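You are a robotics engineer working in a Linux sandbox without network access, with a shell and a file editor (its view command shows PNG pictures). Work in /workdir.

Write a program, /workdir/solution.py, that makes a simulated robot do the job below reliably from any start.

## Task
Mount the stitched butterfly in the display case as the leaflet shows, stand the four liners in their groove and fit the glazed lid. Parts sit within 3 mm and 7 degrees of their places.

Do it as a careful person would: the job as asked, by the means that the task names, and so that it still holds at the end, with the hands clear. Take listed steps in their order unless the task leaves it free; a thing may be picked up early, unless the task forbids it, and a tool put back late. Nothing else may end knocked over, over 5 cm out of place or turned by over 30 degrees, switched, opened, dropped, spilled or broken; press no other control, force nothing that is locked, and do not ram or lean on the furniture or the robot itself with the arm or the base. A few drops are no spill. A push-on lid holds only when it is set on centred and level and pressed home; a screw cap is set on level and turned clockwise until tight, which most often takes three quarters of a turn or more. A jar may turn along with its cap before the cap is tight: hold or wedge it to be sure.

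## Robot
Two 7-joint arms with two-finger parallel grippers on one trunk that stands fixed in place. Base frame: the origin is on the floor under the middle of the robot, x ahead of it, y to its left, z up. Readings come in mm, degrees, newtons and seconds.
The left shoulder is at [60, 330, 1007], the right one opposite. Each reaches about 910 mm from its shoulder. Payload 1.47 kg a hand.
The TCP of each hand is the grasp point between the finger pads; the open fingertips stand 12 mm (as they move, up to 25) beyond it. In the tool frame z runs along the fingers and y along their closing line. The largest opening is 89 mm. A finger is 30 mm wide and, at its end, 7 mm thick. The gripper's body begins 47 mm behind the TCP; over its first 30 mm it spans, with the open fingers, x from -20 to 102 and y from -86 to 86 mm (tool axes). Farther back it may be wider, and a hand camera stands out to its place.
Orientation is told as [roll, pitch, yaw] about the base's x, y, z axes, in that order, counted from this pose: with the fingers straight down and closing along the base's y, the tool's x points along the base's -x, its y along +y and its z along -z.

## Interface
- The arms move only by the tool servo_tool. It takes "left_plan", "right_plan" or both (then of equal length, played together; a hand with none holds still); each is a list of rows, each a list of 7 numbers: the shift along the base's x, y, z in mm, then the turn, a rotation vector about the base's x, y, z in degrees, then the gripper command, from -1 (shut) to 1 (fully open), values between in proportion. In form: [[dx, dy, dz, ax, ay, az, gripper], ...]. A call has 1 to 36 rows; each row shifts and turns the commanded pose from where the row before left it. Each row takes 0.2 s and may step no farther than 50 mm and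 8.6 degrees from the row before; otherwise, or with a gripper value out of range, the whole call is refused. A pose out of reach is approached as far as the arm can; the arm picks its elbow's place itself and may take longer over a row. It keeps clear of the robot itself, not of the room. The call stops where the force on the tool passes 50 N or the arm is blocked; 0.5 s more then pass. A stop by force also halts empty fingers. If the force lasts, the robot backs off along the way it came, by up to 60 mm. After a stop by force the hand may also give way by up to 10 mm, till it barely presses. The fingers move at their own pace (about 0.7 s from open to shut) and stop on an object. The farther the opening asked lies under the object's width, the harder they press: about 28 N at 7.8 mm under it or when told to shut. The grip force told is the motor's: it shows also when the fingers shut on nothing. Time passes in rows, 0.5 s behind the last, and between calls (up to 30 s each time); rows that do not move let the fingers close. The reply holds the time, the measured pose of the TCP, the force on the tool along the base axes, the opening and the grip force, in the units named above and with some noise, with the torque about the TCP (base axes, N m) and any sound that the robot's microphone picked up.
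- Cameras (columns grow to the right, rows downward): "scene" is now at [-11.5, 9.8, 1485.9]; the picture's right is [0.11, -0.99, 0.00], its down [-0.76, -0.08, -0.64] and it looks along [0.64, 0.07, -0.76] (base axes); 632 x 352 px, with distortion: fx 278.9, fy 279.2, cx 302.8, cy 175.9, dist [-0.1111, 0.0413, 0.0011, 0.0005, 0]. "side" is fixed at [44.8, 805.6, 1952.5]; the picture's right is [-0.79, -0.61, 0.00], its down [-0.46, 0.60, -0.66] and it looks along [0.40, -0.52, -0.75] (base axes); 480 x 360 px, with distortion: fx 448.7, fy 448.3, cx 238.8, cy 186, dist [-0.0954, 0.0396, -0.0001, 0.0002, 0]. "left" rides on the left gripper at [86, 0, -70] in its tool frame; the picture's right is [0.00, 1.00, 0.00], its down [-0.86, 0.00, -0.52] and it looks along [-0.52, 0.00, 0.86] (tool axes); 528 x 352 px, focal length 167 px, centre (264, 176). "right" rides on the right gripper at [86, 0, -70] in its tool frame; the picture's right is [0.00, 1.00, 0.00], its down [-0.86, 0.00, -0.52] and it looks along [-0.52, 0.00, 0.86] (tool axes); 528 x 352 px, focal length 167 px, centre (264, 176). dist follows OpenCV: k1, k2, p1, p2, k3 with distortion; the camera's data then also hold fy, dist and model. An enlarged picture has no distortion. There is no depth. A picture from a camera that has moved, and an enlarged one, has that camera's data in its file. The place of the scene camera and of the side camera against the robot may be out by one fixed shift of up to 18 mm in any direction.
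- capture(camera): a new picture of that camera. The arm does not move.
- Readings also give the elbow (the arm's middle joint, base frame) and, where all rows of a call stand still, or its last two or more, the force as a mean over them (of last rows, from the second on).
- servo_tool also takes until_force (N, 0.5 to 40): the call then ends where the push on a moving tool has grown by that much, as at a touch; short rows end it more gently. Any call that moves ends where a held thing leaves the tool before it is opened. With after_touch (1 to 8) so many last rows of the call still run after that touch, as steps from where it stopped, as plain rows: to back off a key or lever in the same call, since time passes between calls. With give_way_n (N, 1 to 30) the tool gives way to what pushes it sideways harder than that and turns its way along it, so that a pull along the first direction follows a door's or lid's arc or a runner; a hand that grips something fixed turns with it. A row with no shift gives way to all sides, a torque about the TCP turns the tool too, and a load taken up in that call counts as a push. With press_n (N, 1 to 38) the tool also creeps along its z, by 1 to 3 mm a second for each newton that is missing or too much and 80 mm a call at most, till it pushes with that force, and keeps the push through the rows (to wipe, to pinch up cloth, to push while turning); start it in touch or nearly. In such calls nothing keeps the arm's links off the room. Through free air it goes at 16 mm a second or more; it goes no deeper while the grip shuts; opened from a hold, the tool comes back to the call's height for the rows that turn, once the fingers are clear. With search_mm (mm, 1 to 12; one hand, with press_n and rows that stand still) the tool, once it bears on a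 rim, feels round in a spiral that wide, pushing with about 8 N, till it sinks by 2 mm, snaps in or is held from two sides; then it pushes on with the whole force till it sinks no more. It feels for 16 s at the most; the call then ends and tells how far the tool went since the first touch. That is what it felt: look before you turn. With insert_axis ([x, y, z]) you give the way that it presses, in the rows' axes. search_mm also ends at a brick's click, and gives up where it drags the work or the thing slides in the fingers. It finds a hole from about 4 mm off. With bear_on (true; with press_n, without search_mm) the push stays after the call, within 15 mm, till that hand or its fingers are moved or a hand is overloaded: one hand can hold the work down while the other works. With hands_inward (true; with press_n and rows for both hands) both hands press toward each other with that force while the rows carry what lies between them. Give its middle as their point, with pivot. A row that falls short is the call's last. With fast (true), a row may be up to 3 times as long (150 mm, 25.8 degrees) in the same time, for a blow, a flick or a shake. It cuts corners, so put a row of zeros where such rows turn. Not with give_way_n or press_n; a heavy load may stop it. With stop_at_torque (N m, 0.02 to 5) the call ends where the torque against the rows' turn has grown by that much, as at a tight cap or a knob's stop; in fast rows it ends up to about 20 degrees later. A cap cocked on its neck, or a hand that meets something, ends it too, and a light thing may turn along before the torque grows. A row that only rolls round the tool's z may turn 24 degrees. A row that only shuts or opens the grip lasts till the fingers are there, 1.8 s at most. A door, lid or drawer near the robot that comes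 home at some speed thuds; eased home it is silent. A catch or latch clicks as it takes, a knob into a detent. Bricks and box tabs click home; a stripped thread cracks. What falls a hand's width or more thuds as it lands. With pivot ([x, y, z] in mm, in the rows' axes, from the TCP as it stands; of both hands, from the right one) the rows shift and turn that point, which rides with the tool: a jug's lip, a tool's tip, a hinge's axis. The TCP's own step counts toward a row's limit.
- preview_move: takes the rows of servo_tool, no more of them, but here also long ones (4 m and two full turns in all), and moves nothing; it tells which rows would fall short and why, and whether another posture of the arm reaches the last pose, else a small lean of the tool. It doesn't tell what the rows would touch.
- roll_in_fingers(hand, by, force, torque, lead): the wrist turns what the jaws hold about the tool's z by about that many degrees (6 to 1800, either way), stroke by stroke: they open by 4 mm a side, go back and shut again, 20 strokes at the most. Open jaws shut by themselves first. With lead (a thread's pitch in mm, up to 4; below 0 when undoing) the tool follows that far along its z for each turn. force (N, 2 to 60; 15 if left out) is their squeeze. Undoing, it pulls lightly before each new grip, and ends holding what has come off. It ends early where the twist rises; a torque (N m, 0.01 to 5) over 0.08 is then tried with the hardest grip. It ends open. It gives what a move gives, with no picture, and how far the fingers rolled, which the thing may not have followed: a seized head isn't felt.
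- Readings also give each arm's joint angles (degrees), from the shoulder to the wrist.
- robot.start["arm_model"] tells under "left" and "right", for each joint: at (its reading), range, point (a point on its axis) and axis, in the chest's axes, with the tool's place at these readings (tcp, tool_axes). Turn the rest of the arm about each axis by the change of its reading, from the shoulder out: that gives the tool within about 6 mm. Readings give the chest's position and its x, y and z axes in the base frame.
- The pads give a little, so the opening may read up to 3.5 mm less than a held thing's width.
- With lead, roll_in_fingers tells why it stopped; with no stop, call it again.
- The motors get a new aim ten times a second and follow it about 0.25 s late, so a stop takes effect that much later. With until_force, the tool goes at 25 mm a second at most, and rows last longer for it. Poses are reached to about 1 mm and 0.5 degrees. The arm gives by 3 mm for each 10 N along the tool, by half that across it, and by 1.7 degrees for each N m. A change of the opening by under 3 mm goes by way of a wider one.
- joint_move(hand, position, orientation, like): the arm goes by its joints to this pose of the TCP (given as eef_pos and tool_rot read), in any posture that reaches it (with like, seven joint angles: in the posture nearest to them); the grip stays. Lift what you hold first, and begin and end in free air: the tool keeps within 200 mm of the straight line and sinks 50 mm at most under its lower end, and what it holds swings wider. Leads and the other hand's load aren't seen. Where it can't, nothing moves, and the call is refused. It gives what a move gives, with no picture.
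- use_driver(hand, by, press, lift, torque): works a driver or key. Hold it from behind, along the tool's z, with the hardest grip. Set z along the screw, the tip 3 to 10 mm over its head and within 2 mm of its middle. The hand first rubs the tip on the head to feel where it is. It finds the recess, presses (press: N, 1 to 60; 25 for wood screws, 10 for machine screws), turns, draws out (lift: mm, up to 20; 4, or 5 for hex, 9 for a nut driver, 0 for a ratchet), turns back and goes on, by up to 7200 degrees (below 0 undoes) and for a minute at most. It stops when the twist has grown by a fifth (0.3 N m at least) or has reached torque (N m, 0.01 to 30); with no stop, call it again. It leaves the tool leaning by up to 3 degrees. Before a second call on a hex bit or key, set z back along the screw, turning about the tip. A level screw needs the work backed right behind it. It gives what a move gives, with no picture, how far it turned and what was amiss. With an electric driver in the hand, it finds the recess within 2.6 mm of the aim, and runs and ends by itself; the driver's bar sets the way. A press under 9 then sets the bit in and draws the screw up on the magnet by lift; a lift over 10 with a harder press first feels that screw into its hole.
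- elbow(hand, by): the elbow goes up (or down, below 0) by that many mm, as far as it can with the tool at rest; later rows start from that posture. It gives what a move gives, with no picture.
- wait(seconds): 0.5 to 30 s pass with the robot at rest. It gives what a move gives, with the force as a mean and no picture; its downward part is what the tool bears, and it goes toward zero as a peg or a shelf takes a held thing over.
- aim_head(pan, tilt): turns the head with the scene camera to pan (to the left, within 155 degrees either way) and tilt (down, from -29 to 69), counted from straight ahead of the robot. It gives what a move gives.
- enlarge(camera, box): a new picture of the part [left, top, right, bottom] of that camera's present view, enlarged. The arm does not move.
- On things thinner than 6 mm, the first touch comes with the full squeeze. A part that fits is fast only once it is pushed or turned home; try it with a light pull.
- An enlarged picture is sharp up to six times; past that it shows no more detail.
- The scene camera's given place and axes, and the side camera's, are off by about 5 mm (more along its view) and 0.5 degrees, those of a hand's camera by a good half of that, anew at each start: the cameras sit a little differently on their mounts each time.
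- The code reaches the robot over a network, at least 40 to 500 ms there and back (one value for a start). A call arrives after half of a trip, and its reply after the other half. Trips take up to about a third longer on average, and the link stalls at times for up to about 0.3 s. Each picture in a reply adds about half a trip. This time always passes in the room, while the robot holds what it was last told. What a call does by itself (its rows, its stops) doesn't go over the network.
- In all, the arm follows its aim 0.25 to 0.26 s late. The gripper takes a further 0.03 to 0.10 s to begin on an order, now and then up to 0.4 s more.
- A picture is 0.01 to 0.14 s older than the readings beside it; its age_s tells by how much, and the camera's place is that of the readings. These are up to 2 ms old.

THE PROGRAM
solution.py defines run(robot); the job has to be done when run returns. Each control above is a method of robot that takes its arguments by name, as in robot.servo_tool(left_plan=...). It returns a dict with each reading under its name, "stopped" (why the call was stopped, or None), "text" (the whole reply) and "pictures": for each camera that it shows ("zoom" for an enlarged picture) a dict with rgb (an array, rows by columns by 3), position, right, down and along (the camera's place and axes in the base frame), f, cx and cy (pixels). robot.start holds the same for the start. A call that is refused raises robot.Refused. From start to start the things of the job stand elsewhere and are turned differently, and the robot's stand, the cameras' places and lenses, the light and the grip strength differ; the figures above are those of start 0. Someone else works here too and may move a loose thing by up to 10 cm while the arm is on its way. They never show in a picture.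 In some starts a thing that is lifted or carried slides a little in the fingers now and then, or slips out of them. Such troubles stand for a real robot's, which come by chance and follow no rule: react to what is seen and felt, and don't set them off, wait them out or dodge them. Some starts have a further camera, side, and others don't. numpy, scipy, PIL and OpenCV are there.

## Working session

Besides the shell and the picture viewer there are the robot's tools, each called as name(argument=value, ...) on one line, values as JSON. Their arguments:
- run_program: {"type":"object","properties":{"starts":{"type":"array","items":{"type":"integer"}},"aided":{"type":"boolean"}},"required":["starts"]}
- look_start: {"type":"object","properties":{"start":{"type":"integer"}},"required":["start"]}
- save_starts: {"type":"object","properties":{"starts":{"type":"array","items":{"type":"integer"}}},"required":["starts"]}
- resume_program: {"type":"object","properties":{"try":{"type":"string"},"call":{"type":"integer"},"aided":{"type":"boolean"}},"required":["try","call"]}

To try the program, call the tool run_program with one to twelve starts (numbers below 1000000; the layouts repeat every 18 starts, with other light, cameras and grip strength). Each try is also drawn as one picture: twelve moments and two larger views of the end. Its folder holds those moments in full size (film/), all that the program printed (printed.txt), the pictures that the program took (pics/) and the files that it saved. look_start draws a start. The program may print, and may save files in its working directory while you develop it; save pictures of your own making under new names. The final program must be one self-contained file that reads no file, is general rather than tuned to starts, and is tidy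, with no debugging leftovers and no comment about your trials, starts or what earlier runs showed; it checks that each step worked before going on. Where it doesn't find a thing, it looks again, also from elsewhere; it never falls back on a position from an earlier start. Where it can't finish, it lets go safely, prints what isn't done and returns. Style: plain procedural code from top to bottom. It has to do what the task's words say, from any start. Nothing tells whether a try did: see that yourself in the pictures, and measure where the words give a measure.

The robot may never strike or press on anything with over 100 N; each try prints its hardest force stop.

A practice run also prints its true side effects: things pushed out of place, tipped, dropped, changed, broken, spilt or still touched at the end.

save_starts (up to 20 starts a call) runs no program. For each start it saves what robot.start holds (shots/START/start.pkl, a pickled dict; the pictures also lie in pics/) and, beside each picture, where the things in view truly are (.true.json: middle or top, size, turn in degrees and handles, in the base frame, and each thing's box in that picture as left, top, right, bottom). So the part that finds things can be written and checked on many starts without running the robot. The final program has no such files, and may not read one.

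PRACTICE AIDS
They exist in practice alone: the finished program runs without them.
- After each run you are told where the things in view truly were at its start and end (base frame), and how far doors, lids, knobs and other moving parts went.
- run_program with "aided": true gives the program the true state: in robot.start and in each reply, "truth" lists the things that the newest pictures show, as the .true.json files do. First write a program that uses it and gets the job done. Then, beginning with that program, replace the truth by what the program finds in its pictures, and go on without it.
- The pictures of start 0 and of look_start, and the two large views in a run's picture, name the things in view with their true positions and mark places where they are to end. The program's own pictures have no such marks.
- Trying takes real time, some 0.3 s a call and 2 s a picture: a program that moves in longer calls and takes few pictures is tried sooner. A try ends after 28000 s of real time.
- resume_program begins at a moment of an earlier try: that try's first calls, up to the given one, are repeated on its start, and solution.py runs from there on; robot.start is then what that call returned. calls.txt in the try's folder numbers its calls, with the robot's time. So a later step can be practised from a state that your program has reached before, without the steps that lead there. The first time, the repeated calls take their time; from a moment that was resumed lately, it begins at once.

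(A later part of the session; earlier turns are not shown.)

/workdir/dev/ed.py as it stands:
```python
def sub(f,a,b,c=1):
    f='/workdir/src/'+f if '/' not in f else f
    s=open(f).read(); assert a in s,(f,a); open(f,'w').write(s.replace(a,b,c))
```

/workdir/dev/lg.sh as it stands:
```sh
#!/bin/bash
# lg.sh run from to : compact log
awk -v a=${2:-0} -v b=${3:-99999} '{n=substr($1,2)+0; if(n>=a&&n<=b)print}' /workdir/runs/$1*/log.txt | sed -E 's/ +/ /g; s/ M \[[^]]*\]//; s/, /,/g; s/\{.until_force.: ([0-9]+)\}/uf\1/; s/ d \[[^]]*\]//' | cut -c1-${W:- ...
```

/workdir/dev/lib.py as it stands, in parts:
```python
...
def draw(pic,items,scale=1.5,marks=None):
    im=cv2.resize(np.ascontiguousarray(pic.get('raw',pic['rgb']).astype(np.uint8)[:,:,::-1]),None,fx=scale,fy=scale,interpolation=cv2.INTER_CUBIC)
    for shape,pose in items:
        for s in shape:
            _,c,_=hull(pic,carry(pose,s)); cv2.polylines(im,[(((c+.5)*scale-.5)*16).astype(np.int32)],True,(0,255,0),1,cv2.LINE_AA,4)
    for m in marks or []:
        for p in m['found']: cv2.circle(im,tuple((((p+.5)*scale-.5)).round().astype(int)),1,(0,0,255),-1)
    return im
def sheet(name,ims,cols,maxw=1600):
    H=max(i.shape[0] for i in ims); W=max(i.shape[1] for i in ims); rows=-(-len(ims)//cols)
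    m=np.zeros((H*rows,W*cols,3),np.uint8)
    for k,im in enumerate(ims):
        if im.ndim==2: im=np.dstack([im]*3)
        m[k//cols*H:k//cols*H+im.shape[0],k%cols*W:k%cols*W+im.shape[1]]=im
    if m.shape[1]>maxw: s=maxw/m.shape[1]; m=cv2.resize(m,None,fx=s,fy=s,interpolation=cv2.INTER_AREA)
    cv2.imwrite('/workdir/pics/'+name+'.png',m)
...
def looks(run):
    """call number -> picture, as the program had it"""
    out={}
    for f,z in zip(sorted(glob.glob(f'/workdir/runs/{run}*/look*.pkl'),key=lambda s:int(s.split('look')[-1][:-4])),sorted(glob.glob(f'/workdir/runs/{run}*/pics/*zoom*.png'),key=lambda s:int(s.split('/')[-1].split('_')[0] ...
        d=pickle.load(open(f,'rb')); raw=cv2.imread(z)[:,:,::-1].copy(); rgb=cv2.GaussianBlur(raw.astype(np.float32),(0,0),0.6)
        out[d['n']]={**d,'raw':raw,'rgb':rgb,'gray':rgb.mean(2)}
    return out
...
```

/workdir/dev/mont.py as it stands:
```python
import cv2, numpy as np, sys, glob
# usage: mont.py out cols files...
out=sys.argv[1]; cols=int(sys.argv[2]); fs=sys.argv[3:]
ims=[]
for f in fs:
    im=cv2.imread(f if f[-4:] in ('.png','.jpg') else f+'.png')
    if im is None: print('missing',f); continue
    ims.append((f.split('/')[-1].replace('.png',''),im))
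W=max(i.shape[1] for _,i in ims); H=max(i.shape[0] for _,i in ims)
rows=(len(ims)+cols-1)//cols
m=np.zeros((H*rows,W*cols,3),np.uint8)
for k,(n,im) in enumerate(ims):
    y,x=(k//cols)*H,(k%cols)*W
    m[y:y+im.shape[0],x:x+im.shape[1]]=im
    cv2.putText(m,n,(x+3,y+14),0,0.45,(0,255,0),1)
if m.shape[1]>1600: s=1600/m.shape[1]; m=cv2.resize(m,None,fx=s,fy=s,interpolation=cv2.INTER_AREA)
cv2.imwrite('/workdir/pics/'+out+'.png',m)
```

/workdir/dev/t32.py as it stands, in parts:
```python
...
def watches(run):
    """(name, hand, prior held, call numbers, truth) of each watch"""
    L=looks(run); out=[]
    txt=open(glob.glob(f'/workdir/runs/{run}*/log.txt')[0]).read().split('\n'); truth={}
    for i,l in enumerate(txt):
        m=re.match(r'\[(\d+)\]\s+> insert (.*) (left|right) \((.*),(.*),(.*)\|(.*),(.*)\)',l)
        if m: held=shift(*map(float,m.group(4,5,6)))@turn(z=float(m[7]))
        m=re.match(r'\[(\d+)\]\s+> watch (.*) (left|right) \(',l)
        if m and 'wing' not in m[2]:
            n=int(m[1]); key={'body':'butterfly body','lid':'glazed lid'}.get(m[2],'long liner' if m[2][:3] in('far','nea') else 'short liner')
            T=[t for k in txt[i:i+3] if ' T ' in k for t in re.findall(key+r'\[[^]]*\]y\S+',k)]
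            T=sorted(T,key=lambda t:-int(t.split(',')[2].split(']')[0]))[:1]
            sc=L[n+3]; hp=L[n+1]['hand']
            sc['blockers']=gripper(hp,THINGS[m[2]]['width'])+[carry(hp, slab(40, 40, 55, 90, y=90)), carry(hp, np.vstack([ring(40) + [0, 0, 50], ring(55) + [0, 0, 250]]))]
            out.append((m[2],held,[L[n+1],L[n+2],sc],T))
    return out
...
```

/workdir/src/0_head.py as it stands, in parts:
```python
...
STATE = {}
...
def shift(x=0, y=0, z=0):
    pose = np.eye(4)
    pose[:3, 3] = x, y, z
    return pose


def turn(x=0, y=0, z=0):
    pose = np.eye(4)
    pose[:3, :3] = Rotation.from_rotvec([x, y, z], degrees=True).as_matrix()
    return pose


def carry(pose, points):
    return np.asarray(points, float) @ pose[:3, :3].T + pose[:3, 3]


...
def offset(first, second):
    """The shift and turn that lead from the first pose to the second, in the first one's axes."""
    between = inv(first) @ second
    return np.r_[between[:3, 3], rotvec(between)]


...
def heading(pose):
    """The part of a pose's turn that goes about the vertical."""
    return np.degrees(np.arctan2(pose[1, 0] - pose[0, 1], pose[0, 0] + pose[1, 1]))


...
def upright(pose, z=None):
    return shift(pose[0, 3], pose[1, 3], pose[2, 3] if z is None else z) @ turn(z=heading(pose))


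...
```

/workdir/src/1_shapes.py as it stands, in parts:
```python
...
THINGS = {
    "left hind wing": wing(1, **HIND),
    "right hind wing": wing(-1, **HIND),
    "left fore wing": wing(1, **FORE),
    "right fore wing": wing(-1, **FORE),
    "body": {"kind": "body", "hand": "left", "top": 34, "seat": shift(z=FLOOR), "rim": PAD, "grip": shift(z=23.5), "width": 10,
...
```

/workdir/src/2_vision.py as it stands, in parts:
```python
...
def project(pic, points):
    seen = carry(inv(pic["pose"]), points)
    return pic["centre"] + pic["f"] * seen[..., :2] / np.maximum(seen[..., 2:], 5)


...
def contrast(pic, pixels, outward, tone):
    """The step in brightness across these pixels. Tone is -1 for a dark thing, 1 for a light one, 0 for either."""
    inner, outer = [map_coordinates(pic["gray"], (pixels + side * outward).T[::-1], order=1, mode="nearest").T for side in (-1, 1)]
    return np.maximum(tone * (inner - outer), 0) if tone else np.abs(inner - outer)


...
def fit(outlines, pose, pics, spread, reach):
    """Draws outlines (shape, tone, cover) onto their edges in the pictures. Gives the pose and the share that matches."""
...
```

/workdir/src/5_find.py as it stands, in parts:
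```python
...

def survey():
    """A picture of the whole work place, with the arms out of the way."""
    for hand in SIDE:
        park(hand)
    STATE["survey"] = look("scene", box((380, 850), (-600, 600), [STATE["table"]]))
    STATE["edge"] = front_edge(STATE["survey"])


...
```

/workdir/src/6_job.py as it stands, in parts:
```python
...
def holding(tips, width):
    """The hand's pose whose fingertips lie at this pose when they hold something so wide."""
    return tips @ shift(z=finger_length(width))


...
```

run_program(starts=[20,22,24,31], aided=true)

```text
start 20: the program ran to its end; ended at 140 s after 78 calls; force stops 0; side effects: none; picture: runs/014_start20/film.png
truly, at the start (base frame, mm): display case middle [676.0, -83.0, 756.0], turned -91.0 degrees; hind wing middle [662.0, 185.0, 750.0], turned 25.0 degrees; fore wing middle [563.0, 115.0, 759.0], turned -92.0 degrees; hind wing middle [475.0, 235.0, 755.0], turned -92.0 degrees; fore wing middle [566.0, 217.0, 759.0], turned -92.0 degrees; butterfly body middle [657.0, 99.0, 757.0], turned 146.0 degrees; long liner middle [562.0, -85.0, 763.0], turned -90.0 degrees; long liner middle [526.0, -85.0, 763.0], turned -90.0 degrees; short liner middle [490.0, -85.0, 763.0], turned -90.0 degrees; short liner middle [454.0, -85.0, 763.0], turned -90.0 degrees; glazed lid middle [576.0, -390.0, 754.0], turned -93.0 degrees; wing board middle [519.0, 167.0, 747.0], turned -92.0 degrees; liner block middle [508.0, -85.0, 747.0], turned -90.0 degrees; embroidery hoop middle [754.0, 188.0, 744.0], turned -20.0 degrees
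truly, at the end (base frame, mm): display case middle [546.0, -93.0, 756.0], turned -91.0 degrees; hind wing middle [662.0, 185.0, 750.0], turned 25.0 degrees; fore wing middle [563.0, 115.0, 759.0], turned -92.0 degrees; hind wing middle [480.0, 200.0, 763.0], turned -92.0 degrees; fore wing middle [566.0, 217.0, 759.0], turned -92.0 degrees; butterfly body middle [657.0, 99.0, 757.0], turned 146.0 degrees; long liner middle [562.0, -308.0, 763.0], turned -89.0 degrees; long liner middle [526.0, -309.0, 763.0], turned -89.0 degrees; short liner middle [490.0, -311.0, 763.0], turned -90.0 degrees; short liner middle [454.0, -310.0, 763.0], turned -90.0 degrees; glazed lid middle [520.0, -534.0, 754.0], turned -93.0 degrees; wing board middle [519.0, 167.0, 747.0], turned -92.0 degrees; embroidery hoop middle [754.0, 188.0, 744.0], turned -20.0 degrees; liner block middle [508.0, -310.0, 747.0], turned -89.0 degrees; lint roller middle [710.0, 410.0, 766.0], turned -85.0 degrees; butterfly leaflet middle [880.0, -85.0, 873.0], turned -90.0 degrees
Not done: the right hind wing doesn't go in
calls 78 real 239 sim 140.3 mounted 0

start 22: the program ran to its end; ended at 458 s after 264 calls; force stops 0; side effects: none; picture: runs/014_start22/film.png
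truly, at the start (base frame, mm): display case middle [672.0, -53.0, 756.0], turned -88.0 degrees; hind wing middle [491.0, 133.0, 755.0], turned -95.0 degrees; fore wing middle [656.0, 137.0, 753.0], turned 168.0 degrees; hind wing middle [503.0, 265.0, 755.0], turned -95.0 degrees; fore wing middle [593.0, 242.0, 759.0], turned -95.0 degrees; butterfly body middle [500.0, 199.0, 763.0], turned -95.0 degrees; long liner middle [562.0, -35.0, 763.0], turned -90.0 degrees; long liner middle [526.0, -35.0, 763.0], turned -90.0 degrees; short liner middle [490.0, -35.0, 763.0], turned -90.0 degrees; short liner middle [454.0, -35.0, 763.0], turned -90.0 degrees; glazed lid middle [562.0, -374.0, 754.0], turned -97.0 degrees; wing board middle [543.0, 195.0, 747.0], turned -95.0 degrees; liner block middle [508.0, -35.0, 747.0], turned -90.0 degrees; butterfly leaflet middle [880.0, -35.0, 873.0], turned -90.0 degrees; linen square middle [843.0, -473.0, 753.0]; wool pressing mat middle [840.0, -470.0, 746.0], turned -90.0 degrees
truly, at the end (base frame, mm): display case middle [569.0, -64.0, 756.0], turned -88.0 degrees; hind wing middle [549.0, -41.0, 756.0], turned -88.0 degrees; fore wing middle [591.0, -28.0, 760.0], turned -88.0 degrees; hind wing middle [550.0, -90.0, 755.0], turned -88.0 degrees; fore wing middle [594.0, -100.0, 759.0], turned -88.0 degrees; butterfly body middle [566.0, -65.0, 763.0], turned -88.0 degrees; long liner middle [635.0, -62.0, 763.0], turned -88.0 degrees; long liner middle [499.0, -68.0, 790.0], turned -84.0 degrees; short liner middle [492.0, -278.0, 763.0], turned -88.0 degrees; short liner middle [456.0, -277.0, 763.0], turned -88.0 degrees; glazed lid middle [518.0, -510.0, 754.0], turned -96.0 degrees; liner block middle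 [510.0, -276.0, 747.0], turned -88.0 degrees; wing board middle [543.0, 194.0, 747.0], turned -95.0 degrees; butterfly leaflet middle [880.0, -35.0, 873.0], turned -90.0 degrees; embroidery hoop middle [754.0, 238.0, 744.0], turned -20.0 degrees; lint roller middle [710.0, 460.0, 766.0], turned -85.0 degrees
Not done: the near liner doesn't go in
calls 264 real 991 sim 458.1 mounted 6

start 24: the program ran to its end; ended at 444 s after 250 calls; force stops 0; side effects: none; picture: runs/014_start24/film.png
truly, at the start (base frame, mm): display case middle [637.0, 65.0, 756.0], turned -90.0 degrees; hind wing middle [432.0, 220.0, 755.0], turned -86.0 degrees; fore wing middle [614.0, 254.0, 753.0], turned 91.0 degrees; hind wing middle [422.0, 351.0, 755.0], turned -86.0 degrees; fore wing middle [514.0, 344.0, 759.0], turned -86.0 degrees; butterfly body middle [430.0, 286.0, 763.0], turned -86.0 degrees; long liner middle [527.0, 39.0, 763.0], turned -90.0 degrees; long liner middle [491.0, 39.0, 763.0], turned -90.0 degrees; short liner middle [455.0, 39.0, 763.0], turned -90.0 degrees; short liner middle [419.0, 39.0, 763.0], turned -90.0 degrees; glazed lid middle [490.0, -260.0, 754.0], turned -41.0 degrees; wing board middle [473.0, 289.0, 747.0], turned -86.0 degrees; embroidery hoop middle [704.0, 338.0, 744.0], turned -20.0 degrees; lint roller middle [660.0, 560.0, 766.0], turned -85.0 degrees; sponge middle [750.0, 510.0, 756.0]; liner block middle [473.0, 39.0, 747.0], turned -90.0 degrees
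truly, at the end (base frame, mm): display case middle [573.0, 30.0, 756.0], turned -90.0 degrees; hind wing middle [553.0, 54.0, 755.0], turned -90.0 degrees; fore wing middle [597.0, 66.0, 759.0], turned -89.0 degrees; hind wing middle [553.0, 4.0, 755.0], turned -90.0 degrees; fore wing middle [597.0, -7.0, 759.0], turned -89.0 degrees; butterfly body middle [570.0, 29.0, 763.0], turned -90.0 degrees; long liner middle [640.0, 30.0, 763.0], turned -90.0 degrees; long liner middle [506.0, 29.0, 763.0], turned -90.0 degrees; short liner middle [573.0, 119.0, 790.0], turned 1.0 degrees; short liner middle [419.0, -187.0, 763.0], turned -89.0 degrees; glazed lid middle [490.0, -432.0, 754.0], turned -40.0 degrees; wing board middle [473.0, 290.0, 747.0], turned -86.0 degrees; butterfly leaflet middle [830.0, 65.0, 873.0], turned -90.0 degrees; embroidery hoop middle [704.0, 338.0, 744.0], turned -20.0 degrees; liner block middle [472.0, -187.0, 747.0], turned -89.0 degrees; embroidery hoop middle [873.0, 352.0, 744.0], turned 40.0 degrees
Not done: the left liner doesn't go in
calls 250 real 897 sim 443.6 mounted 7

start 31: the program ran to its end; ended at 518 s after 295 calls; force stops 0; side effects: none; picture: runs/014_start31/film.png
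truly, at the start (base frame, mm): display case middle [783.0, -65.0, 756.0], turned -90.0 degrees; hind wing middle [602.0, 104.0, 755.0], turned -80.0 degrees; fore wing middle [690.0, 135.0, 759.0], turned -80.0 degrees; hind wing middle [580.0, 234.0, 755.0], turned -80.0 degrees; fore wing middle [673.0, 236.0, 759.0], turned -80.0 degrees; butterfly body middle [576.0, 40.0, 757.0], turned 69.0 degrees; long liner middle [662.0, -85.0, 763.0], turned -90.0 degrees; long liner middle [626.0, -85.0, 763.0], turned -90.0 degrees; short liner middle [590.0, -85.0, 763.0], turned -90.0 degrees; short liner middle [554.0, -85.0, 763.0], turned -90.0 degrees; glazed lid middle [647.0, -336.0, 754.0], turned 77.0 degrees; liner block middle [608.0, -85.0, 747.0], turned -90.0 degrees; wing board middle [636.0, 177.0, 747.0], turned -80.0 degrees
truly, at the end (base frame, mm): display case middle [591.0, -91.0, 756.0], turned -91.0 degrees; hind wing middle [571.0, -66.0, 755.0], turned -91.0 degrees; fore wing middle [615.0, -55.0, 759.0], turned -91.0 degrees; hind wing middle [570.0, -116.0, 755.0], turned -91.0 degrees; fore wing middle [614.0, -128.0, 759.0], turned -91.0 degrees; butterfly body middle [588.0, -91.0, 763.0], turned -91.0 degrees; long liner middle [657.0, -92.0, 763.0], turned -91.0 degrees; long liner middle [524.0, -89.0, 781.0], turned -91.0 degrees; short liner middle [588.0, -310.0, 763.0], turned -90.0 degrees; short liner middle [552.0, -309.0, 763.0], turned -90.0 degrees; glazed lid middle [615.0, -541.0, 754.0], turned 77.0 degrees; liner block middle [606.0, -309.0, 747.0], turned -90.0 degrees; wing board middle [636.0, 177.0, 747.0], turned -80.0 degrees; embroidery hoop middle [854.0, 188.0, 744.0], turned -20.0 degrees; butterfly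 leaflet middle [980.0, -85.0, 873.0], turned -90.0 degrees
truly, parts that move: top drawer unit drawer slides from 0 (shut) to 455 (open) mm: 0 at the start, 0 to 0 on the way, 0 at the end
Not done: the near liner doesn't go in
calls 295 real 1099 sim 518.0 mounted 6
```

```bash
cd /workdir/runs; f(){ W=160 ../dev/lg.sh $@ | sed -E 's/ J \[[^]]*\]//'; echo; }; f 014_start20 68 78; f 014_start22 246 264; f 014_start24 240 250; f 014_start31 276 295
```

```text
[68] < find_part [right hind wing,(477.0,234.5,745.8|-92.0,0.2)] 
[68] > take_hold right hind wing left (0.9,5.2,35.8|8.5,0.0) 35 19
[69] . l 5 [ 8. -3.9 -48.6] g48 (482.9,236.6,798.9|-83.4,0.2) F [0.3,-0.1,0.7] w 48.1 0.1
[71] . l 3 [-0.8 -2.8 -4.8] g48 (481.7,233.2,793.4|-83.4,0.2) F [0.6,0.4,-0.7] w 48.1 0.0
[72] . l 4 [ 0.4 0.6 -11.8] g48 uf5 (481.5,233.5,781.2|-83.4,0.2) F [-0.2,0.3,-0.7] w 48.1 0.1
[73] . l 3 [0. 0. 0.] g26 (481.5,233.5,781.2|-83.4,0.2) F [1.1,0.4,-0.4] w 34.8 27.4
[73] < take_hold True 
[74] . l 5 [ 0. 0. 14.] g26 (482.2,231.3,794.8|-83.4,0.2) F [-0.6,0.1,0.1] w 34.8 27.3
[74] > insert right hind wing left (-1.7,-5.0,-35.4|-8.5,0.0)
[74] > hover right hind wing left (-1.7,-5.0,-35.4|-8.5,0.0) (24.8,-18.8,14.0|0.0,0.0)
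[75] . l 17 [ 50.5 -349.3 1.9] g26 (504.0,66.1,830.5|-83.7,0.5) F [-0.9,-2.3,-0.5] w 25.7 0.0 stopped in row 9 (left hand): the held t
[76] T hind wing[480,200,763]y-92t23
[76] < hover None 
[76] < insert False 
[77] . l 3 [0. 0. 0.] g40 (504.9,70.5,831.6|-83.4,0.4) F [-0.1,0.2,0.3] w 39.6 0.1
[78] . l 5 [ 0. 0. 35.] g40 (504.7,70.4,866.8|-83.4,0.4) F [1.8,0.0,-0.6] w 39.6 0.0

[246] . r 3 [ 0.1 -1. 0.9] g0 (495.9,-66.6,830.8|2.3,0.1) F [-0.4,-0.2,0.5] w 6.1 27.3
[247] . r 3 [-0.1 -1.2 0.7] g0 (496.9,-68.8,831.9|2.3,0.1) F [-0.5,0.8,0.5] w 6.1 26.8
[248] . r 3 [-1.1 1. -0.4] g0 (495.8,-68.6,830.8|2.8,0.1) F [-0.8,0.3,-0.5] w 6.1 27.2
[249] . r 8 [ 0. 0. -16.] g0 uf10 (496.0,-67.9,823.7|2.8,0.2) F [0.3,-0.4,0.1] w 6.1 27.6 stopped in row 8 (right hand): TOUCH
[250] T long liner[496,-66,791]y-87t1
[250] fit nearliner [250] (492.9,-66.1,771.5|-90.4,0.0) share 0.67
[251] fit case [251] (570.9,-64.3,739.5|-87.6,0.0) share 0.84
[252] . r 1 [0. 0. 3.] g0 (494.6,-67.9,826.2|2.8,0.2) F [0.5,-0.6,-0.2] w 6.1 27.1
[252] < gauge (-3.2,2.1,-52.2|-93.2,0.2) [ -3.22 2.06 -52.15 -0.09 0.24 -93.18]
[253] . r 4 [14.3 -0.8 -0.5] g0 (510.5,-68.6,825.4|5.6,0.1) F [-0.2,0.2,0.1] w 6.1 27.2
[254] . r 3 [-1.6 -0.1 0.3] g0 (508.9,-68.8,826.3|5.6,0.1) F [1.6,0.0,0.1] w 6.1 27.4
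[255] . r 7 [ 0. 0. -14.] g0 uf5 (508.0,-68.2,812.3|5.6,0.2) F [0.3,0.2,-0.7] w 6.1 27.2
[256] . r 5 [-1.3 -0.6 -3.6] g0 (507.8,-69.1,808.9|5.6,0.5) F [0.3,0.5,0.0] w 6.1 27.2
[257] . r 11 [ 0. 0. -15.2] g0 uf20 (507.5,-68.4,805.5|5.6,0.5) F [0.2,0.0,-0.4] w 6.1 27.7 stopped in row 11 (right hand): TOUCH
[258] . r 2 [ 0. 0. 26.2] g0 (507.5,-68.2,832.2|5.6,0.5) F [0.3,-0.3,0.1] w 6.1 27.5
[258] > gauge near liner right (-3.2,2.1,-52.2|-93.2,0.2) (0.0,-75.0,32.0|0.0,0.0)
[258] > hover near liner right (-3.2,2.1,-52.2|-93.2,0.2) (0.0,-75.0,32.0|0.0,0.0)
[259] . r 4 [-8.3 -1. -0.5] g0 (498.9,-69.3,830.4|5.5,0.1) F [1.1,-0.7,-0.5] w 6.1 27.4
[260] T hind wing[549,-41,756]y-88t5 fore wing[591,-28,760]y-88t6 butterfly body[566,-65,763]y-88t3 long liner[635,-62,763]y-88t0 long liner[498,-67,798]y-84t1
[260] fit case [260] (570.5,-64.3,739.5|-87.4,0.0) share 0.80
[260] < hover (-3.2,2.1,-52.2|-93.2,0.2) [ -3.22 2.06 -52.15 -0.09 0.24 -93.18]
[261] . r 8 [ 0. 0. -16.] g0 uf10 (499.5,-69.3,823.2|5.6,0.1) F [0.1,0.0,-0.2] w 6.1 27.7 stopped in row 8 (right hand): TOUCH
[262] T long liner[499,-68,790]y-84t1
[262] fit nearliner [262] (496.8,-67.9,771.5|-87.4,0.0) share 0.45
[262] < gauge None 
[262] < insert False 
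[263] . r 3 [0. 0. 0.] g11 (499.4,-69.3,823.2|5.5,0.2) F [-0.1,0.7,-0.3] w 10.9 0.1
[264] . r 5 [ 0. 0. 35.] g11 (498.8,-69.5,859.0|5.5,0.2) F [-0.7,-0.2,0.8] w 10.9 0.0

[240] fit leftliner [240] (453.9,-186.1,744.6|-89.3,0.0) share 0.99
[241] . r 3 [ 0.8 0.7 -4.4] g19 (454.4,-185.4,811.2|-179.1,0.2) F [0.8,0.3,0.2] w 18.5 0.0
[242] . r 5 [ -0.5 -0.7 -13.9] g19 uf5 (455.5,-186.3,796.6|-179.2,0.3) F [1.5,0.2,0.1] w 18.5 0.1
[243] . r 3 [0. 0. 0.] g0 (455.5,-186.4,796.6|-179.2,0.3) F [0.0,-0.1,0.5] w 6.1 22.8
[243] < take_hold True 
[244] . r 5 [ 0. 0. 14.] g0 (455.1,-185.5,810.6|-179.2,0.3) F [-0.3,1.1,0.6] w 6.1 22.1
[244] > insert left liner right (0.0,0.0,-52.0|90.0,0.0)
[244] > gauge left liner right (0.0,0.0,-52.0|90.0,0.0) (-90.0,0.0,32.0|90.0,0.0)
[244] > hover left liner right (0.0,0.0,-52.0|90.0,0.0) (-90.0,0.0,32.0|90.0,0.0)
[245] . r 16 [117.5 306. 21. ] g0 (572.7,119.8,830.7|-89.3,0.1) F [-0.5,0.2,0.5] w 6.1 22.3
[246] T short liner[574,119,797]y1t1
[246] fit case [246] (572.4,29.5,739.6|-89.2,0.0) share 0.92
[246] < hover (-0.0,-0.0,-52.0|90.0,0.0) [ -0. -0. -52.01 0. 0. 90. ]
[247] . r 3 [-1.5 -0.3 0.9] g0 (571.8,119.6,831.9|-89.3,0.1) F [0.3,-0.1,-0.7] w 6.1 22.3
[248] . r 8 [ 0. 0. -16.] g0 uf10 (571.8,119.8,823.7|-89.4,0.2) F [-2.5,-1.8,8.7] w 6.1 22.5
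[248] < gauge None 
[248] < insert False 
[249] . r 3 [0. 0. 0.] g11 (571.8,119.7,823.8|-89.4,0.2) F [0.4,-0.3,-0.3] w 11.0 0.0
[250] . r 5 [ 0. 0. 35.] g11 (571.0,119.0,852.2|-89.4,0.3) F [-0.7,0.1,0.1] w 11.0 0.0

[276] . r 1 [0. 0. 3.] g0 (515.7,-90.3,823.6|-0.5,0.4) F [0.3,0.1,-0.8] w 6.1 27.2
[276] < gauge (-1.5,-1.3,-51.0|-89.3,0.7) [ -1.47 -1.31 -50.95 0.16 0.78 -89.25]
[277] . r 4 [10.2 0.4 -0.4] g0 (526.1,-89.3,823.3|-1.4,0.7) F [0.5,-0.2,-0.1] w 6.1 27.2
[278] . r 3 [-0.2 -0.6 -0.1] g0 (525.4,-89.8,823.5|-1.4,0.7) F [-0.5,0.8,-1.1] w 6.1 26.9
[279] . r 3 [ 0.5 -0.1 -0.3] g0 (525.5,-89.7,822.2|-1.9,0.7) F [0.5,0.2,-0.4] w 6.1 27.1
[280] . r 3 [ 0.4 -0.2 1. ] g0 (525.4,-90.8,823.2|-1.4,0.7) F [-0.4,0.0,-0.8] w 6.1 27.5
[281] . r 3 [ 0.5 0.9 -0. ] g0 (526.3,-89.9,823.7|-1.4,0.7) F [-0.2,-0.1,-0.5] w 6.1 27.7
[282] . r 7 [ 0. 0. -14.] g0 uf5 (527.3,-90.1,819.1|-1.4,0.8) F [-0.6,-0.4,-0.5] w 6.1 27.2 stopped in row 5 (right hand): TOUCH
[283] . r 1 [ 0. 0. 10.1] g0 (526.3,-90.1,829.5|-1.4,0.7) F [0.5,0.8,-1.3] w 6.1 26.7
[283] > gauge near liner right (-1.5,-1.3,-51.0|-89.3,0.7) (0.0,-75.0,32.0|0.0,0.0)
[283] > hover near liner right (-1.5,-1.3,-51.0|-89.3,0.7) (0.0,-75.0,32.0|0.0,0.0)
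[284] . r 4 [-10.2 0.4 -0.3] g0 (516.0,-88.1,829.6|-1.4,0.7) F [-0.8,0.4,-0.6] w 6.1 26.9
[285] T hind wing[571,-66,755]y-91t0 fore wing[614,-128,759]y-91t0 long liner[516,-88,799]y-91t1
[285] fit case [285] (589.8,-92.6,738.3|-90.9,0.0) share 0.80
[285] < hover (-1.5,-1.3,-51.0|-89.3,0.7) [ -1.47 -1.31 -50.95 0.16 0.78 -89.25]
[286] . r 3 [-0. -1.6 -0.4] g0 (516.3,-90.3,829.4|-1.9,0.7) F [0.3,0.0,-0.1] w 6.1 27.0
[287] . r 8 [ 0. 0. -16.] g0 uf10 (517.0,-90.6,820.9|-1.9,1.2) F [0.5,-1.4,0.8] w 6.1 27.3 stopped in row 8 (right hand): TOUCH
[288] T long liner[517,-91,791]y-92t0
[288] fit nearliner [288] (516.4,-93.3,770.3|-91.8,0.0) share 0.80
[289] T long liner[517,-91,790]y-92t0
[289] fit case [289] (590.0,-92.4,738.3|-90.9,0.0) share 0.84
[290] . r 1 [0. 0. 3.] g0 (516.9,-91.6,823.1|-1.9,0.6) F [1.0,0.1,-0.3] w 6.1 27.9
[290] < gauge (-0.9,-1.8,-50.7|-89.9,1.2) [ -0.85 -1.76 -50.68 0.55 1.18 -89.92]
[291] . r 4 [ 8.4 2.9 -0.2] g0 (525.1,-88.2,822.9|-1.0,1.2) F [-0.2,-0.7,-0.2] w 6.1 27.2
[292] . r 7 [ 0. 0. -14.] g0 uf5 (526.2,-87.6,819.0|-1.0,1.2) F [-0.4,-0.6,0.2] w 6.1 27.2 stopped in row 5 (right hand): TOUCH
[293] . r 1 [0. 0. 9.9] g0 (525.5,-87.6,829.4|-0.9,1.2) F [-0.3,-0.5,-0.1] w 6.1 27.5
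[293] < insert False 
[294] . r 3 [0. 0. 0.] g11 (525.7,-87.5,829.4|-0.9,1.2) F [0.0,1.0,-0.1] w 10.9 0.0
[295] . r 5 [ 0. 0. 35.] g11 (525.8,-88.5,863.8|-0.9,1.3) F [-0.3,0.0,-0.5] w 10.9 0.0
```

```bash
cd /workdir/runs; python3 ../dev/mont.py m 3 014_start22/ov250*liner.jpg 014_start31/ov288*liner.jpg 014_start31/ov289*case.jpg $(ls 014_start22/ov*farliner.jpg | sed -n 2,3p) 014_start20/ov0*case.jpg; python3 ../dev/mont.py m 3 014_start22/ov250*liner.jpg 014_start31/ov288*liner.jpg 014_start31/ov289*case.jpg $(ls 014_start22/ov*farliner.jpg | sed -n 2,3p) $(ls 014_start24/ov*nearliner.jpg | sed -n 2p); grep -h "held t" 014_start20/log.txt; grep -H "< is_seated\|< gauge\|< insert" 014_start{22,24,31}/log.txt | sed -E 's/ +/ /g; s/.log.txt//; s/\(.*\)//' | cut -c10-110
```

```text
[75]      . l 17 [  50.5 -349.3    1.9] g26  (504.0,66.1,830.5|-83.7,0.5) F [-0.9, -2.3, -0.5] M [0.19, -0.1, 0.01] w 25.7 0.0 J [4, 21, 27, 116, -13, 45, 45] stopped in row 9 (left hand): the held thing left the tool; the commanded pose is now the measured one
22:[84] < insert True 
22:[88] < is_seated True [ 0.01 -0.05 0.44 -0.21 0.05 0.4 ]
22:[108] < insert True 
22:[112] < is_seated True [ 0.18 -0.1 0.17 0.03 0.2 -0.27]
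22:[130] < insert True 
22:[134] < is_seated True [ 0.12 -0.55 0.79 -0.32 0.2 -0.36]
22:[156] < insert True 
22:[160] < is_seated True [ 0.24 0. 0.83 0.05 -0.02 -0.42]
22:[179] < gauge  [ -0. 0.33 -48.17 -0.1 0.1 0. ]
22:[193] < gauge  [ -0. 0.33 -48.17 0. 0. -0. ]
22:[201] < insert True 
22:[208] < is_seated False [ 0.06 0.6 4.01 0. 0.55 -0.41]
22:[226] < gauge  [ 1.12 0.5 -51.37 -0.16 0.16 -89.32]
22:[230] < insert True 
22:[234] < is_seated True [-0.52 0.53 0. 0. 0. 0.01]
22:[252] < gauge  [ -3.22 2.06 -52.15 -0.09 0.24 -93.18]
22:[262] < gauge None 
22:[262] < insert False 
24:[84] < insert True 
24:[88] < is_seated True [ 0. -0.09 0.75 0.01 0.27 0.18]
24:[108] < insert True 
24:[112] < is_seated True [-0.21 -0.08 0.73 0.01 0.06 -0.14]
24:[130] < insert True 
24:[134] < is_seated True [-0.05 0.13 1.14 -0.02 0.14 0.02]
24:[152] < insert True 
24:[156] < is_seated True [-0.1 0.13 0.94 0.08 -0.04 0.02]
24:[174] < gauge  [ -0. -0.3 -50.71 0.3 0. -0. ]
24:[181] < insert True 
24:[188] < is_seated True [ 0.41 0.42 2.36 -0. -0.14 -0.13]
24:[204] < gauge  [ 0.15 -0.33 -53.21 -0.23 0.24 -89.46]
24:[209] < insert True 
24:[213] < is_seated True [-0.47 0.55 0. 0. 0. 0.03]
24:[227] < gauge  [ -0.02 0.65 -53.01 -0.24 0.24 -89.79]
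24:[232] < insert True 
24:[236] < is_seated True [-0.61 -0.56 0. 0. 0. -0.06]
24:[248] < gauge None 
24:[248] < insert False 
31:[86] < insert True 
31:[90] < is_seated True [ 0.38 0.68 1.33 -0.07 0.12 0.18]
31:[108] < insert True 
31:[112] < is_seated True [-0.07 0.53 1.16 -0.15 -0.06 -0.31]
31:[140] < insert True 
31:[144] < is_seated True [-0.23 0.26 1.45 -0.09 0.01 0.09]
31:[168] < insert True 
31:[172] < is_seated True [ 0.08 0.5 1.44 0.02 0.05 -0.31]
31:[191] < gauge  [ 0.01 0.76 -49.55 -0.47 0.16 180. ]
31:[193] < insert True 
31:[200] < is_seated False [-0.38 -1.33 3.4 -0. 0.07 0.06]
31:[218] < gauge  [ -1.36 1.06 -57.34 -0.39 0.08 -90.16]
31:[227] < insert True 
31:[231] < is_seated True [-0.58 0.09 0. 0. 0. 0.13]
31:[248] < gauge  [ -0.97 -1.68 -51.34 -0.31 0.31 -89.99]
31:[262] < gauge  [ -0.88 -1.61 -51.15 0. 0.47 -89.98]
31:[276] < gauge  [ -1.47 -1.31 -50.95 0.16 0.78 -89.25]
31:[290] < gauge  [ -0.85 -1.76 -50.68 0.55 1.18 -89.92]
31:[293] < insert False 
```

View /workdir/pics/m.png

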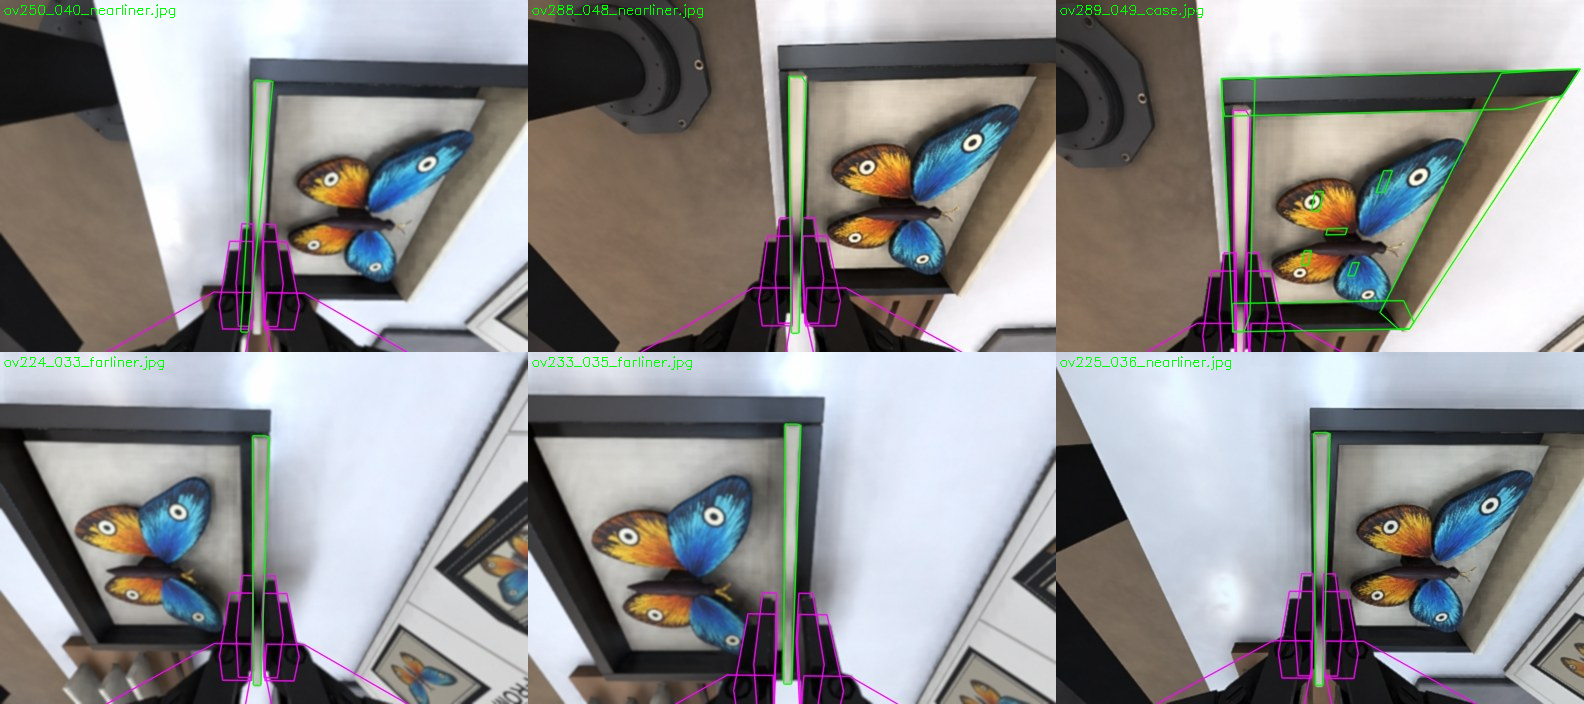

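```bash
cd /workdir/dev; python3 - <<'E'
from ed import sub
sub('5_find.py','''def survey():''','''def follow_liner(name, pose, pic):
    """The exact pose of a liner that stands level in line with the hand's camera, or None."""
    slides = np.arange(-10, 10, 0.1)
    end = np.sign(carry(inv(pose), pic["pose"][:3, 3])[0]) * THINGS[name]["length"] / 2
    upper, lower = [project(pic, carry(pose, [[[end + slide, y, z] for y in (-1.5, 0, 1.5)] for slide in slides])) for z in (36, 1)]
    edges = [upper, np.where(lower[..., 1:] < upper[..., 1:], lower, upper)]
    steps = sum(np.sqrt(contrast(pic, pixels, np.array([0, -1.2]), 1).mean(1)) for pixels in edges)
    pose, share = fit([([THINGS[name]["strip"]], 1, [])], pose @ shift(slides[steps.argmax()]), [pic], [0, 1, 0, 0, 0, 0.3], 2.5)
    return pose if share > 0.5 and steps.max() > 5 else None


def survey():''')
E
cat > t33.py <<'E'
from lib import *
import re
STATE.update(mounted=[],at={})
ims=[]
for run in ('014_start22','014_start24','014_start31','013_start3','013_start8'):
    L=looks(run); txt=open(glob.glob(f'/workdir/runs/{run}*/log.txt')[0]).read().split('\n')
    for i,l in enumerate(txt):
        m=re.match(r'\[(\d+)\]\s+fit (\w+)liner \[(\d+)\] \((.*),(.*),(.*)\|(.*),(.*)\) d',l)
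        if not m: continue
        name=m[2]+' liner'; p=L[int(m[3])]; H=p['hand']; z=float(m[6])
        if run[2]=='3' and z<743.5: z=744.2
        h=float(H[2,3]-z)
        pose=upright(H@inv(holding(THINGS[name]['grip'],6)),z)
        r=follow_liner(name,pose,p)
        print(run,m[3],name,z,round(h),None if r is None else offset(pose,r)[[0,1,5]],'old',offset(pose,shift(float(m[4]),float(m[5]),z)@turn(z=heading(pose)))[:2])
        if r is not None and len(ims)<40:
            im=draw(p,[(THINGS[name]['shape'],r)],3); e=np.sign(carry(inv(r),p['pose'][:3,3])[0])*THINGS[name]['length']/2
            c=(project(p,carry(r,[e,0,36]))*3).astype(int); im=np.pad(im,((99,99),(99,99),(0,0)))[c[1]+19:c[1]+179,c[0]+39:c[0]+159]; cv2.putText(im,m[3],(2,12),0,.4,(0,0,255)); ims.append(im)
sheet('m',ims,10)
E
python3 t33.py; W=160 ./lg.sh 014_start22 176 201 | sed -E 's/ J \[[^]]*\]//' | grep -v "> \|< hover\|fit case"
```

```text
014_start22 214 far liner 744.5 71 [0.1  1.72 0.09] old [0.23 1.84]
014_start22 224 far liner 771.5 52 [-0.3  -0.87 -0.16] old [-0.2   0.08]
014_start22 233 far liner 745.5 82 [0.4  1.67 0.57] old [0.37 1.72]
014_start22 238 near liner 744.5 73 [ 1.7   0.31 -0.08] old [2.24 0.31]
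014_start22 250 near liner 771.5 52 [-1.3  -0.09  0.32] old [-1.57 -4.23]
014_start22 262 near liner 771.5 52 [-1.5   0.16  0.64] old [-1.67 -3.4 ]
014_start24 194 far liner 744.6 70 [-0.2   2.23 -0.01] old [-0.11  2.28]
014_start24 202 far liner 771.6 53 [0.5  0.77 0.46] old [0.56 0.7 ]
014_start24 212 far liner 745.6 84 [1.4  1.61 0.23] old [1.41 1.64]
014_start24 217 near liner 744.6 71 [ 0.3   0.47 -0.02] old [0.38 0.5 ]
014_start24 225 near liner 771.6 53 [-0.2   0.96  0.23] old [-0.27  1.  ]
014_start24 235 near liner 745.6 83 [-0.9   0.61  0.26] old [-0.78  0.67]
014_start24 240 left liner 744.6 71 [-0.6   0.04 -0.7 ] old [-0.32  0.01]
014_start31 206 far liner 743.3 72 [-2.    1.29  0.04] old [-1.99  1.46]
014_start31 216 far liner 770.3 57 [-2.2  -1.75 -0.07] old [-2.06 -1.73]
014_start31 230 far liner 744.3 89 [-2.4  -0.77 -0.1 ] old [-2.39 -0.76]
014_start31 235 near liner 743.3 72 [-1.6   0.37  0.3 ] old [-1.42  0.39]
014_start31 246 near liner 770.3 52 [-0.7  -1.24 -0.16] old [ 0.57 -1.13]
014_start31 260 near liner 770.3 51 [-0.8  -0.54  0.52] old [ 0.8  -1.14]
014_start31 274 near liner 770.3 51 [-1.   -1.18 -0.05] old [ 0.44 -1.76]
014_start31 288 near liner 770.3 51 [-1.2  -1.09  0.05] old [ 0.88 -1.14]
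013_start3 66 far liner 743.5 72 [-1.8  -1.    0.32] old [-1.74 -0.98]
013_start3 86 far liner 744.2 84 [-1.1   0.4  -0.14] old [0.69 0.63]
013_start3 91 far liner 744.2 92 [-1.3  -1.37 -0.08] old [ 0.75 -1.47]
013_start3 96 near liner 743.5 73 [-1.4  -1.92  0.03] old [-1.39 -1.88]
013_start3 111 near liner 744.2 83 [0.1  0.15 0.23] old [1.25 0.35]
013_start3 116 near liner 744.2 91 [-0.7  -1.81 -0.06] old [-1.67 -1.93]
013_start3 121 left liner 743.5 72 [ 7.4  -0.4  -0.52] old [ 1.54 -0.39]
013_start3 138 left liner 745.5 81 [-0.2  -1.06  0.09] old [-2.42 -3.32]
013_start3 143 left liner 743.7 92 [-3.1  -1.88  0.06] old [-3.2 -3.8]
013_start3 148 right liner 743.5 69 [ 2.1   0.8  -0.51] old [2.07 0.76]
013_start3 165 right liner 744.2 84 [ 2.8  -0.13  0.28] old [ 9.45 -0.09]
013_start3 170 right liner 744.2 91 [-2.5  -1.11  0.33] old [ 0.34 -1.15]
013_start8 119 far liner 744.3 74 [ 0.1  -1.61  0.31] old [ 0.91 -1.64]
013_start8 136 far liner 745.9 83 [-3.9  -0.38  0.42] old [-4.28 -0.95]
013_start8 141 far liner 744.2 93 [-0.2   1.61  0.33] old [1.45 1.48]
013_start8 146 near liner 744.3 70 [-1.    0.97  0.05] old [-0.94  0.95]
013_start8 189 near liner 744.2 85 [-1.6   2.44  0.48] old [-0.62  3.53]
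013_start8 194 near liner 744.2 93 [ 2.1  -1.59  0.02] old [ 2.64 -1.61]
013_start8 199 left liner 744.3 73 [-0.6   1.22 -0.69] old [-2.35  1.3 ]
013_start8 219 left liner 745.1 81 [-0.5   1.58  0.61] old [-2.15  0.87]
013_start8 224 left liner 744.2 91 [-2.   -0.8   0.44] old [-3.98 -2.16]
013_start8 229 right liner 744.3 70 [ 2.8   0.31 -0.23] old [1.89 0.31]
013_start8 249 right liner 746.1 85 [-5.9   1.03  0.34] old [-5.58  2.32]
013_start8 254 right liner 744.2 91 [0.9  2.28 0.39] old [-1.47  3.43]
[176] . l 3 [-0.9 1.2 -0.8] g1 (555.2,-63.0,810.6|-87.6,0.2) F [0.3,0.1,-0.4] w 10.1 28.5
[177] . l 8 [ 0. 0. -16.] g1 uf10 (556.4,-65.0,801.7|-87.6,0.1) F [-0.1,1.3,1.1] w 10.1 28.2 stopped in row 8 (left hand): TOUCH
[178] T display case[569,-62,756]y-88t0 hind wing[548,-39,755]y-88t0 fore wing[590,-25,759]y-88t0 hind wing[550,-88,755]y-89t0 fore wing[594,-98,759]y-88t0 butt
[179] . l 1 [0. 0. 3.] g1 (554.8,-65.0,803.5|-87.7,0.1) F [-0.1,0.1,0.1] w 10.1 28.0
[179] < gauge (-0.0,0.3,-48.2|0.0,0.1) [ -0. 0.33 -48.17 -0.1 0.1 0. ]
[180] . l 4 [14.2 1.8 0.2] g1 (569.6,-63.3,804.7|-87.6,0.1) F [0.7,0.3,1.0] w 10.1 27.8
[181] . l 3 [-0.6 0.1 -1. ] g1 (569.5,-63.3,804.8|-87.1,0.1) F [-0.2,0.4,0.4] w 10.1 27.9
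[182] . l 3 [-0.5 0.1 -1.1] g1 (568.5,-62.3,803.8|-87.6,0.1) F [0.3,0.7,0.5] w 10.1 27.5
[183] . l 3 [ 0.5 -0.9 -0.1] g1 (568.4,-63.5,802.7|-87.6,0.1) F [-1.0,-0.3,-0.8] w 10.1 28.4
[184] . l 3 [0.6 0.3 1. ] g1 (569.5,-62.4,803.7|-87.1,0.2) F [-0.6,1.1,0.8] w 10.1 27.9
[185] . l 3 [-0.5 -0.8 -0. ] g1 (569.7,-63.7,804.2|-87.7,0.4) F [-1.0,0.1,0.8] w 10.1 27.6
[186] . l 6 [ 0. 0. -7.5] g1 uf20 (569.3,-64.1,800.4|-87.6,0.4) F [-1.5,0.7,5.7] w 10.1 27.5
[187] . l 1 [0. 0. 9.3] g1 (568.1,-63.1,805.2|-87.7,0.4) F [-0.6,0.2,-0.7] w 10.1 28.1
[188] . l 6 [-12.1 -0.7 4.5] g1 (558.9,-63.6,811.6|-87.2,0.4) F [0.3,0.4,0.2] w 10.1 27.8
[189] T fore wing[591,-25,759]y-88t0 butterfly body[556,-64,781]y-87t1
[190] . l 3 [-2.7 -0.3 -1.9] g1 (556.3,-63.6,808.4|-87.7,0.1) F [0.3,-0.8,0.9] w 10.1 27.9
[191] . l 8 [ 0. 0. -16.] g1 uf10 (554.7,-64.7,801.7|-87.7,0.0) F [0.1,-0.6,1.1] w 10.1 27.9 stopped in row 8 (left hand): TOUCH
[192] T display case[570,-64,756]y-88t0 hind wing[549,-40,755]y-88t0 fore wing[592,-26,759]y-88t0 hind wing[551,-89,755]y-89t0 fore wing[595,-99,759]y-88t0 butt
[193] . l 1 [0. 0. 3.] g1 (554.8,-64.6,804.0|-87.7,0.1) F [0.2,-0.2,-0.7] w 10.1 28.2
[193] < gauge (-0.0,0.3,-48.2|-0.0,0.0) [ -0. 0.33 -48.17 0. 0. -0. ]
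[194] . l 4 [15.3 0.2 -0.3] g1 (569.9,-65.1,802.9|-87.2,0.1) F [0.0,0.6,0.1] w 10.1 28.0
[195] . l 3 [0.2 0.7 0.8] g1 (570.6,-63.4,803.9|-87.6,0.2) F [0.1,-0.2,-0.6] w 10.1 27.7
[196] . l 3 [-0.5 -1. -0.2] g1 (570.7,-64.2,803.9|-87.6,0.2) F [0.0,0.3,-0.3] w 10.1 27.6
[197] . l 3 [-0.6 -0.2 -0.2] g1 (569.9,-65.2,803.9|-87.1,0.3) F [0.5,0.1,-0.6] w 10.1 27.2
[198] . l 3 [ 0.2 0.8 -0.2] g1 (569.6,-63.9,803.3|-87.6,0.2) F [-0.4,0.5,0.0] w 10.1 28.0
[199] . l 3 [ 0.5 -0.5 0.4] g1 (570.0,-63.9,803.5|-87.6,0.2) F [-0.7,0.7,-0.1] w 10.1 27.7
[200] . l 5 [ 0. 0. -6.8] g1 uf20 (570.2,-64.6,800.1|-87.6,0.2) F [-2.4,1.1,5.0] w 10.1 27.9
[201] . l 5 [0. 0. 0.] g1 {'press_n': 12,'search_mm': 3} (566.8,-64.4,794.5|-86.4,1.9) F [3.2,-1.1,5.9] w 10.1 27.4
[201] < insert True 
```

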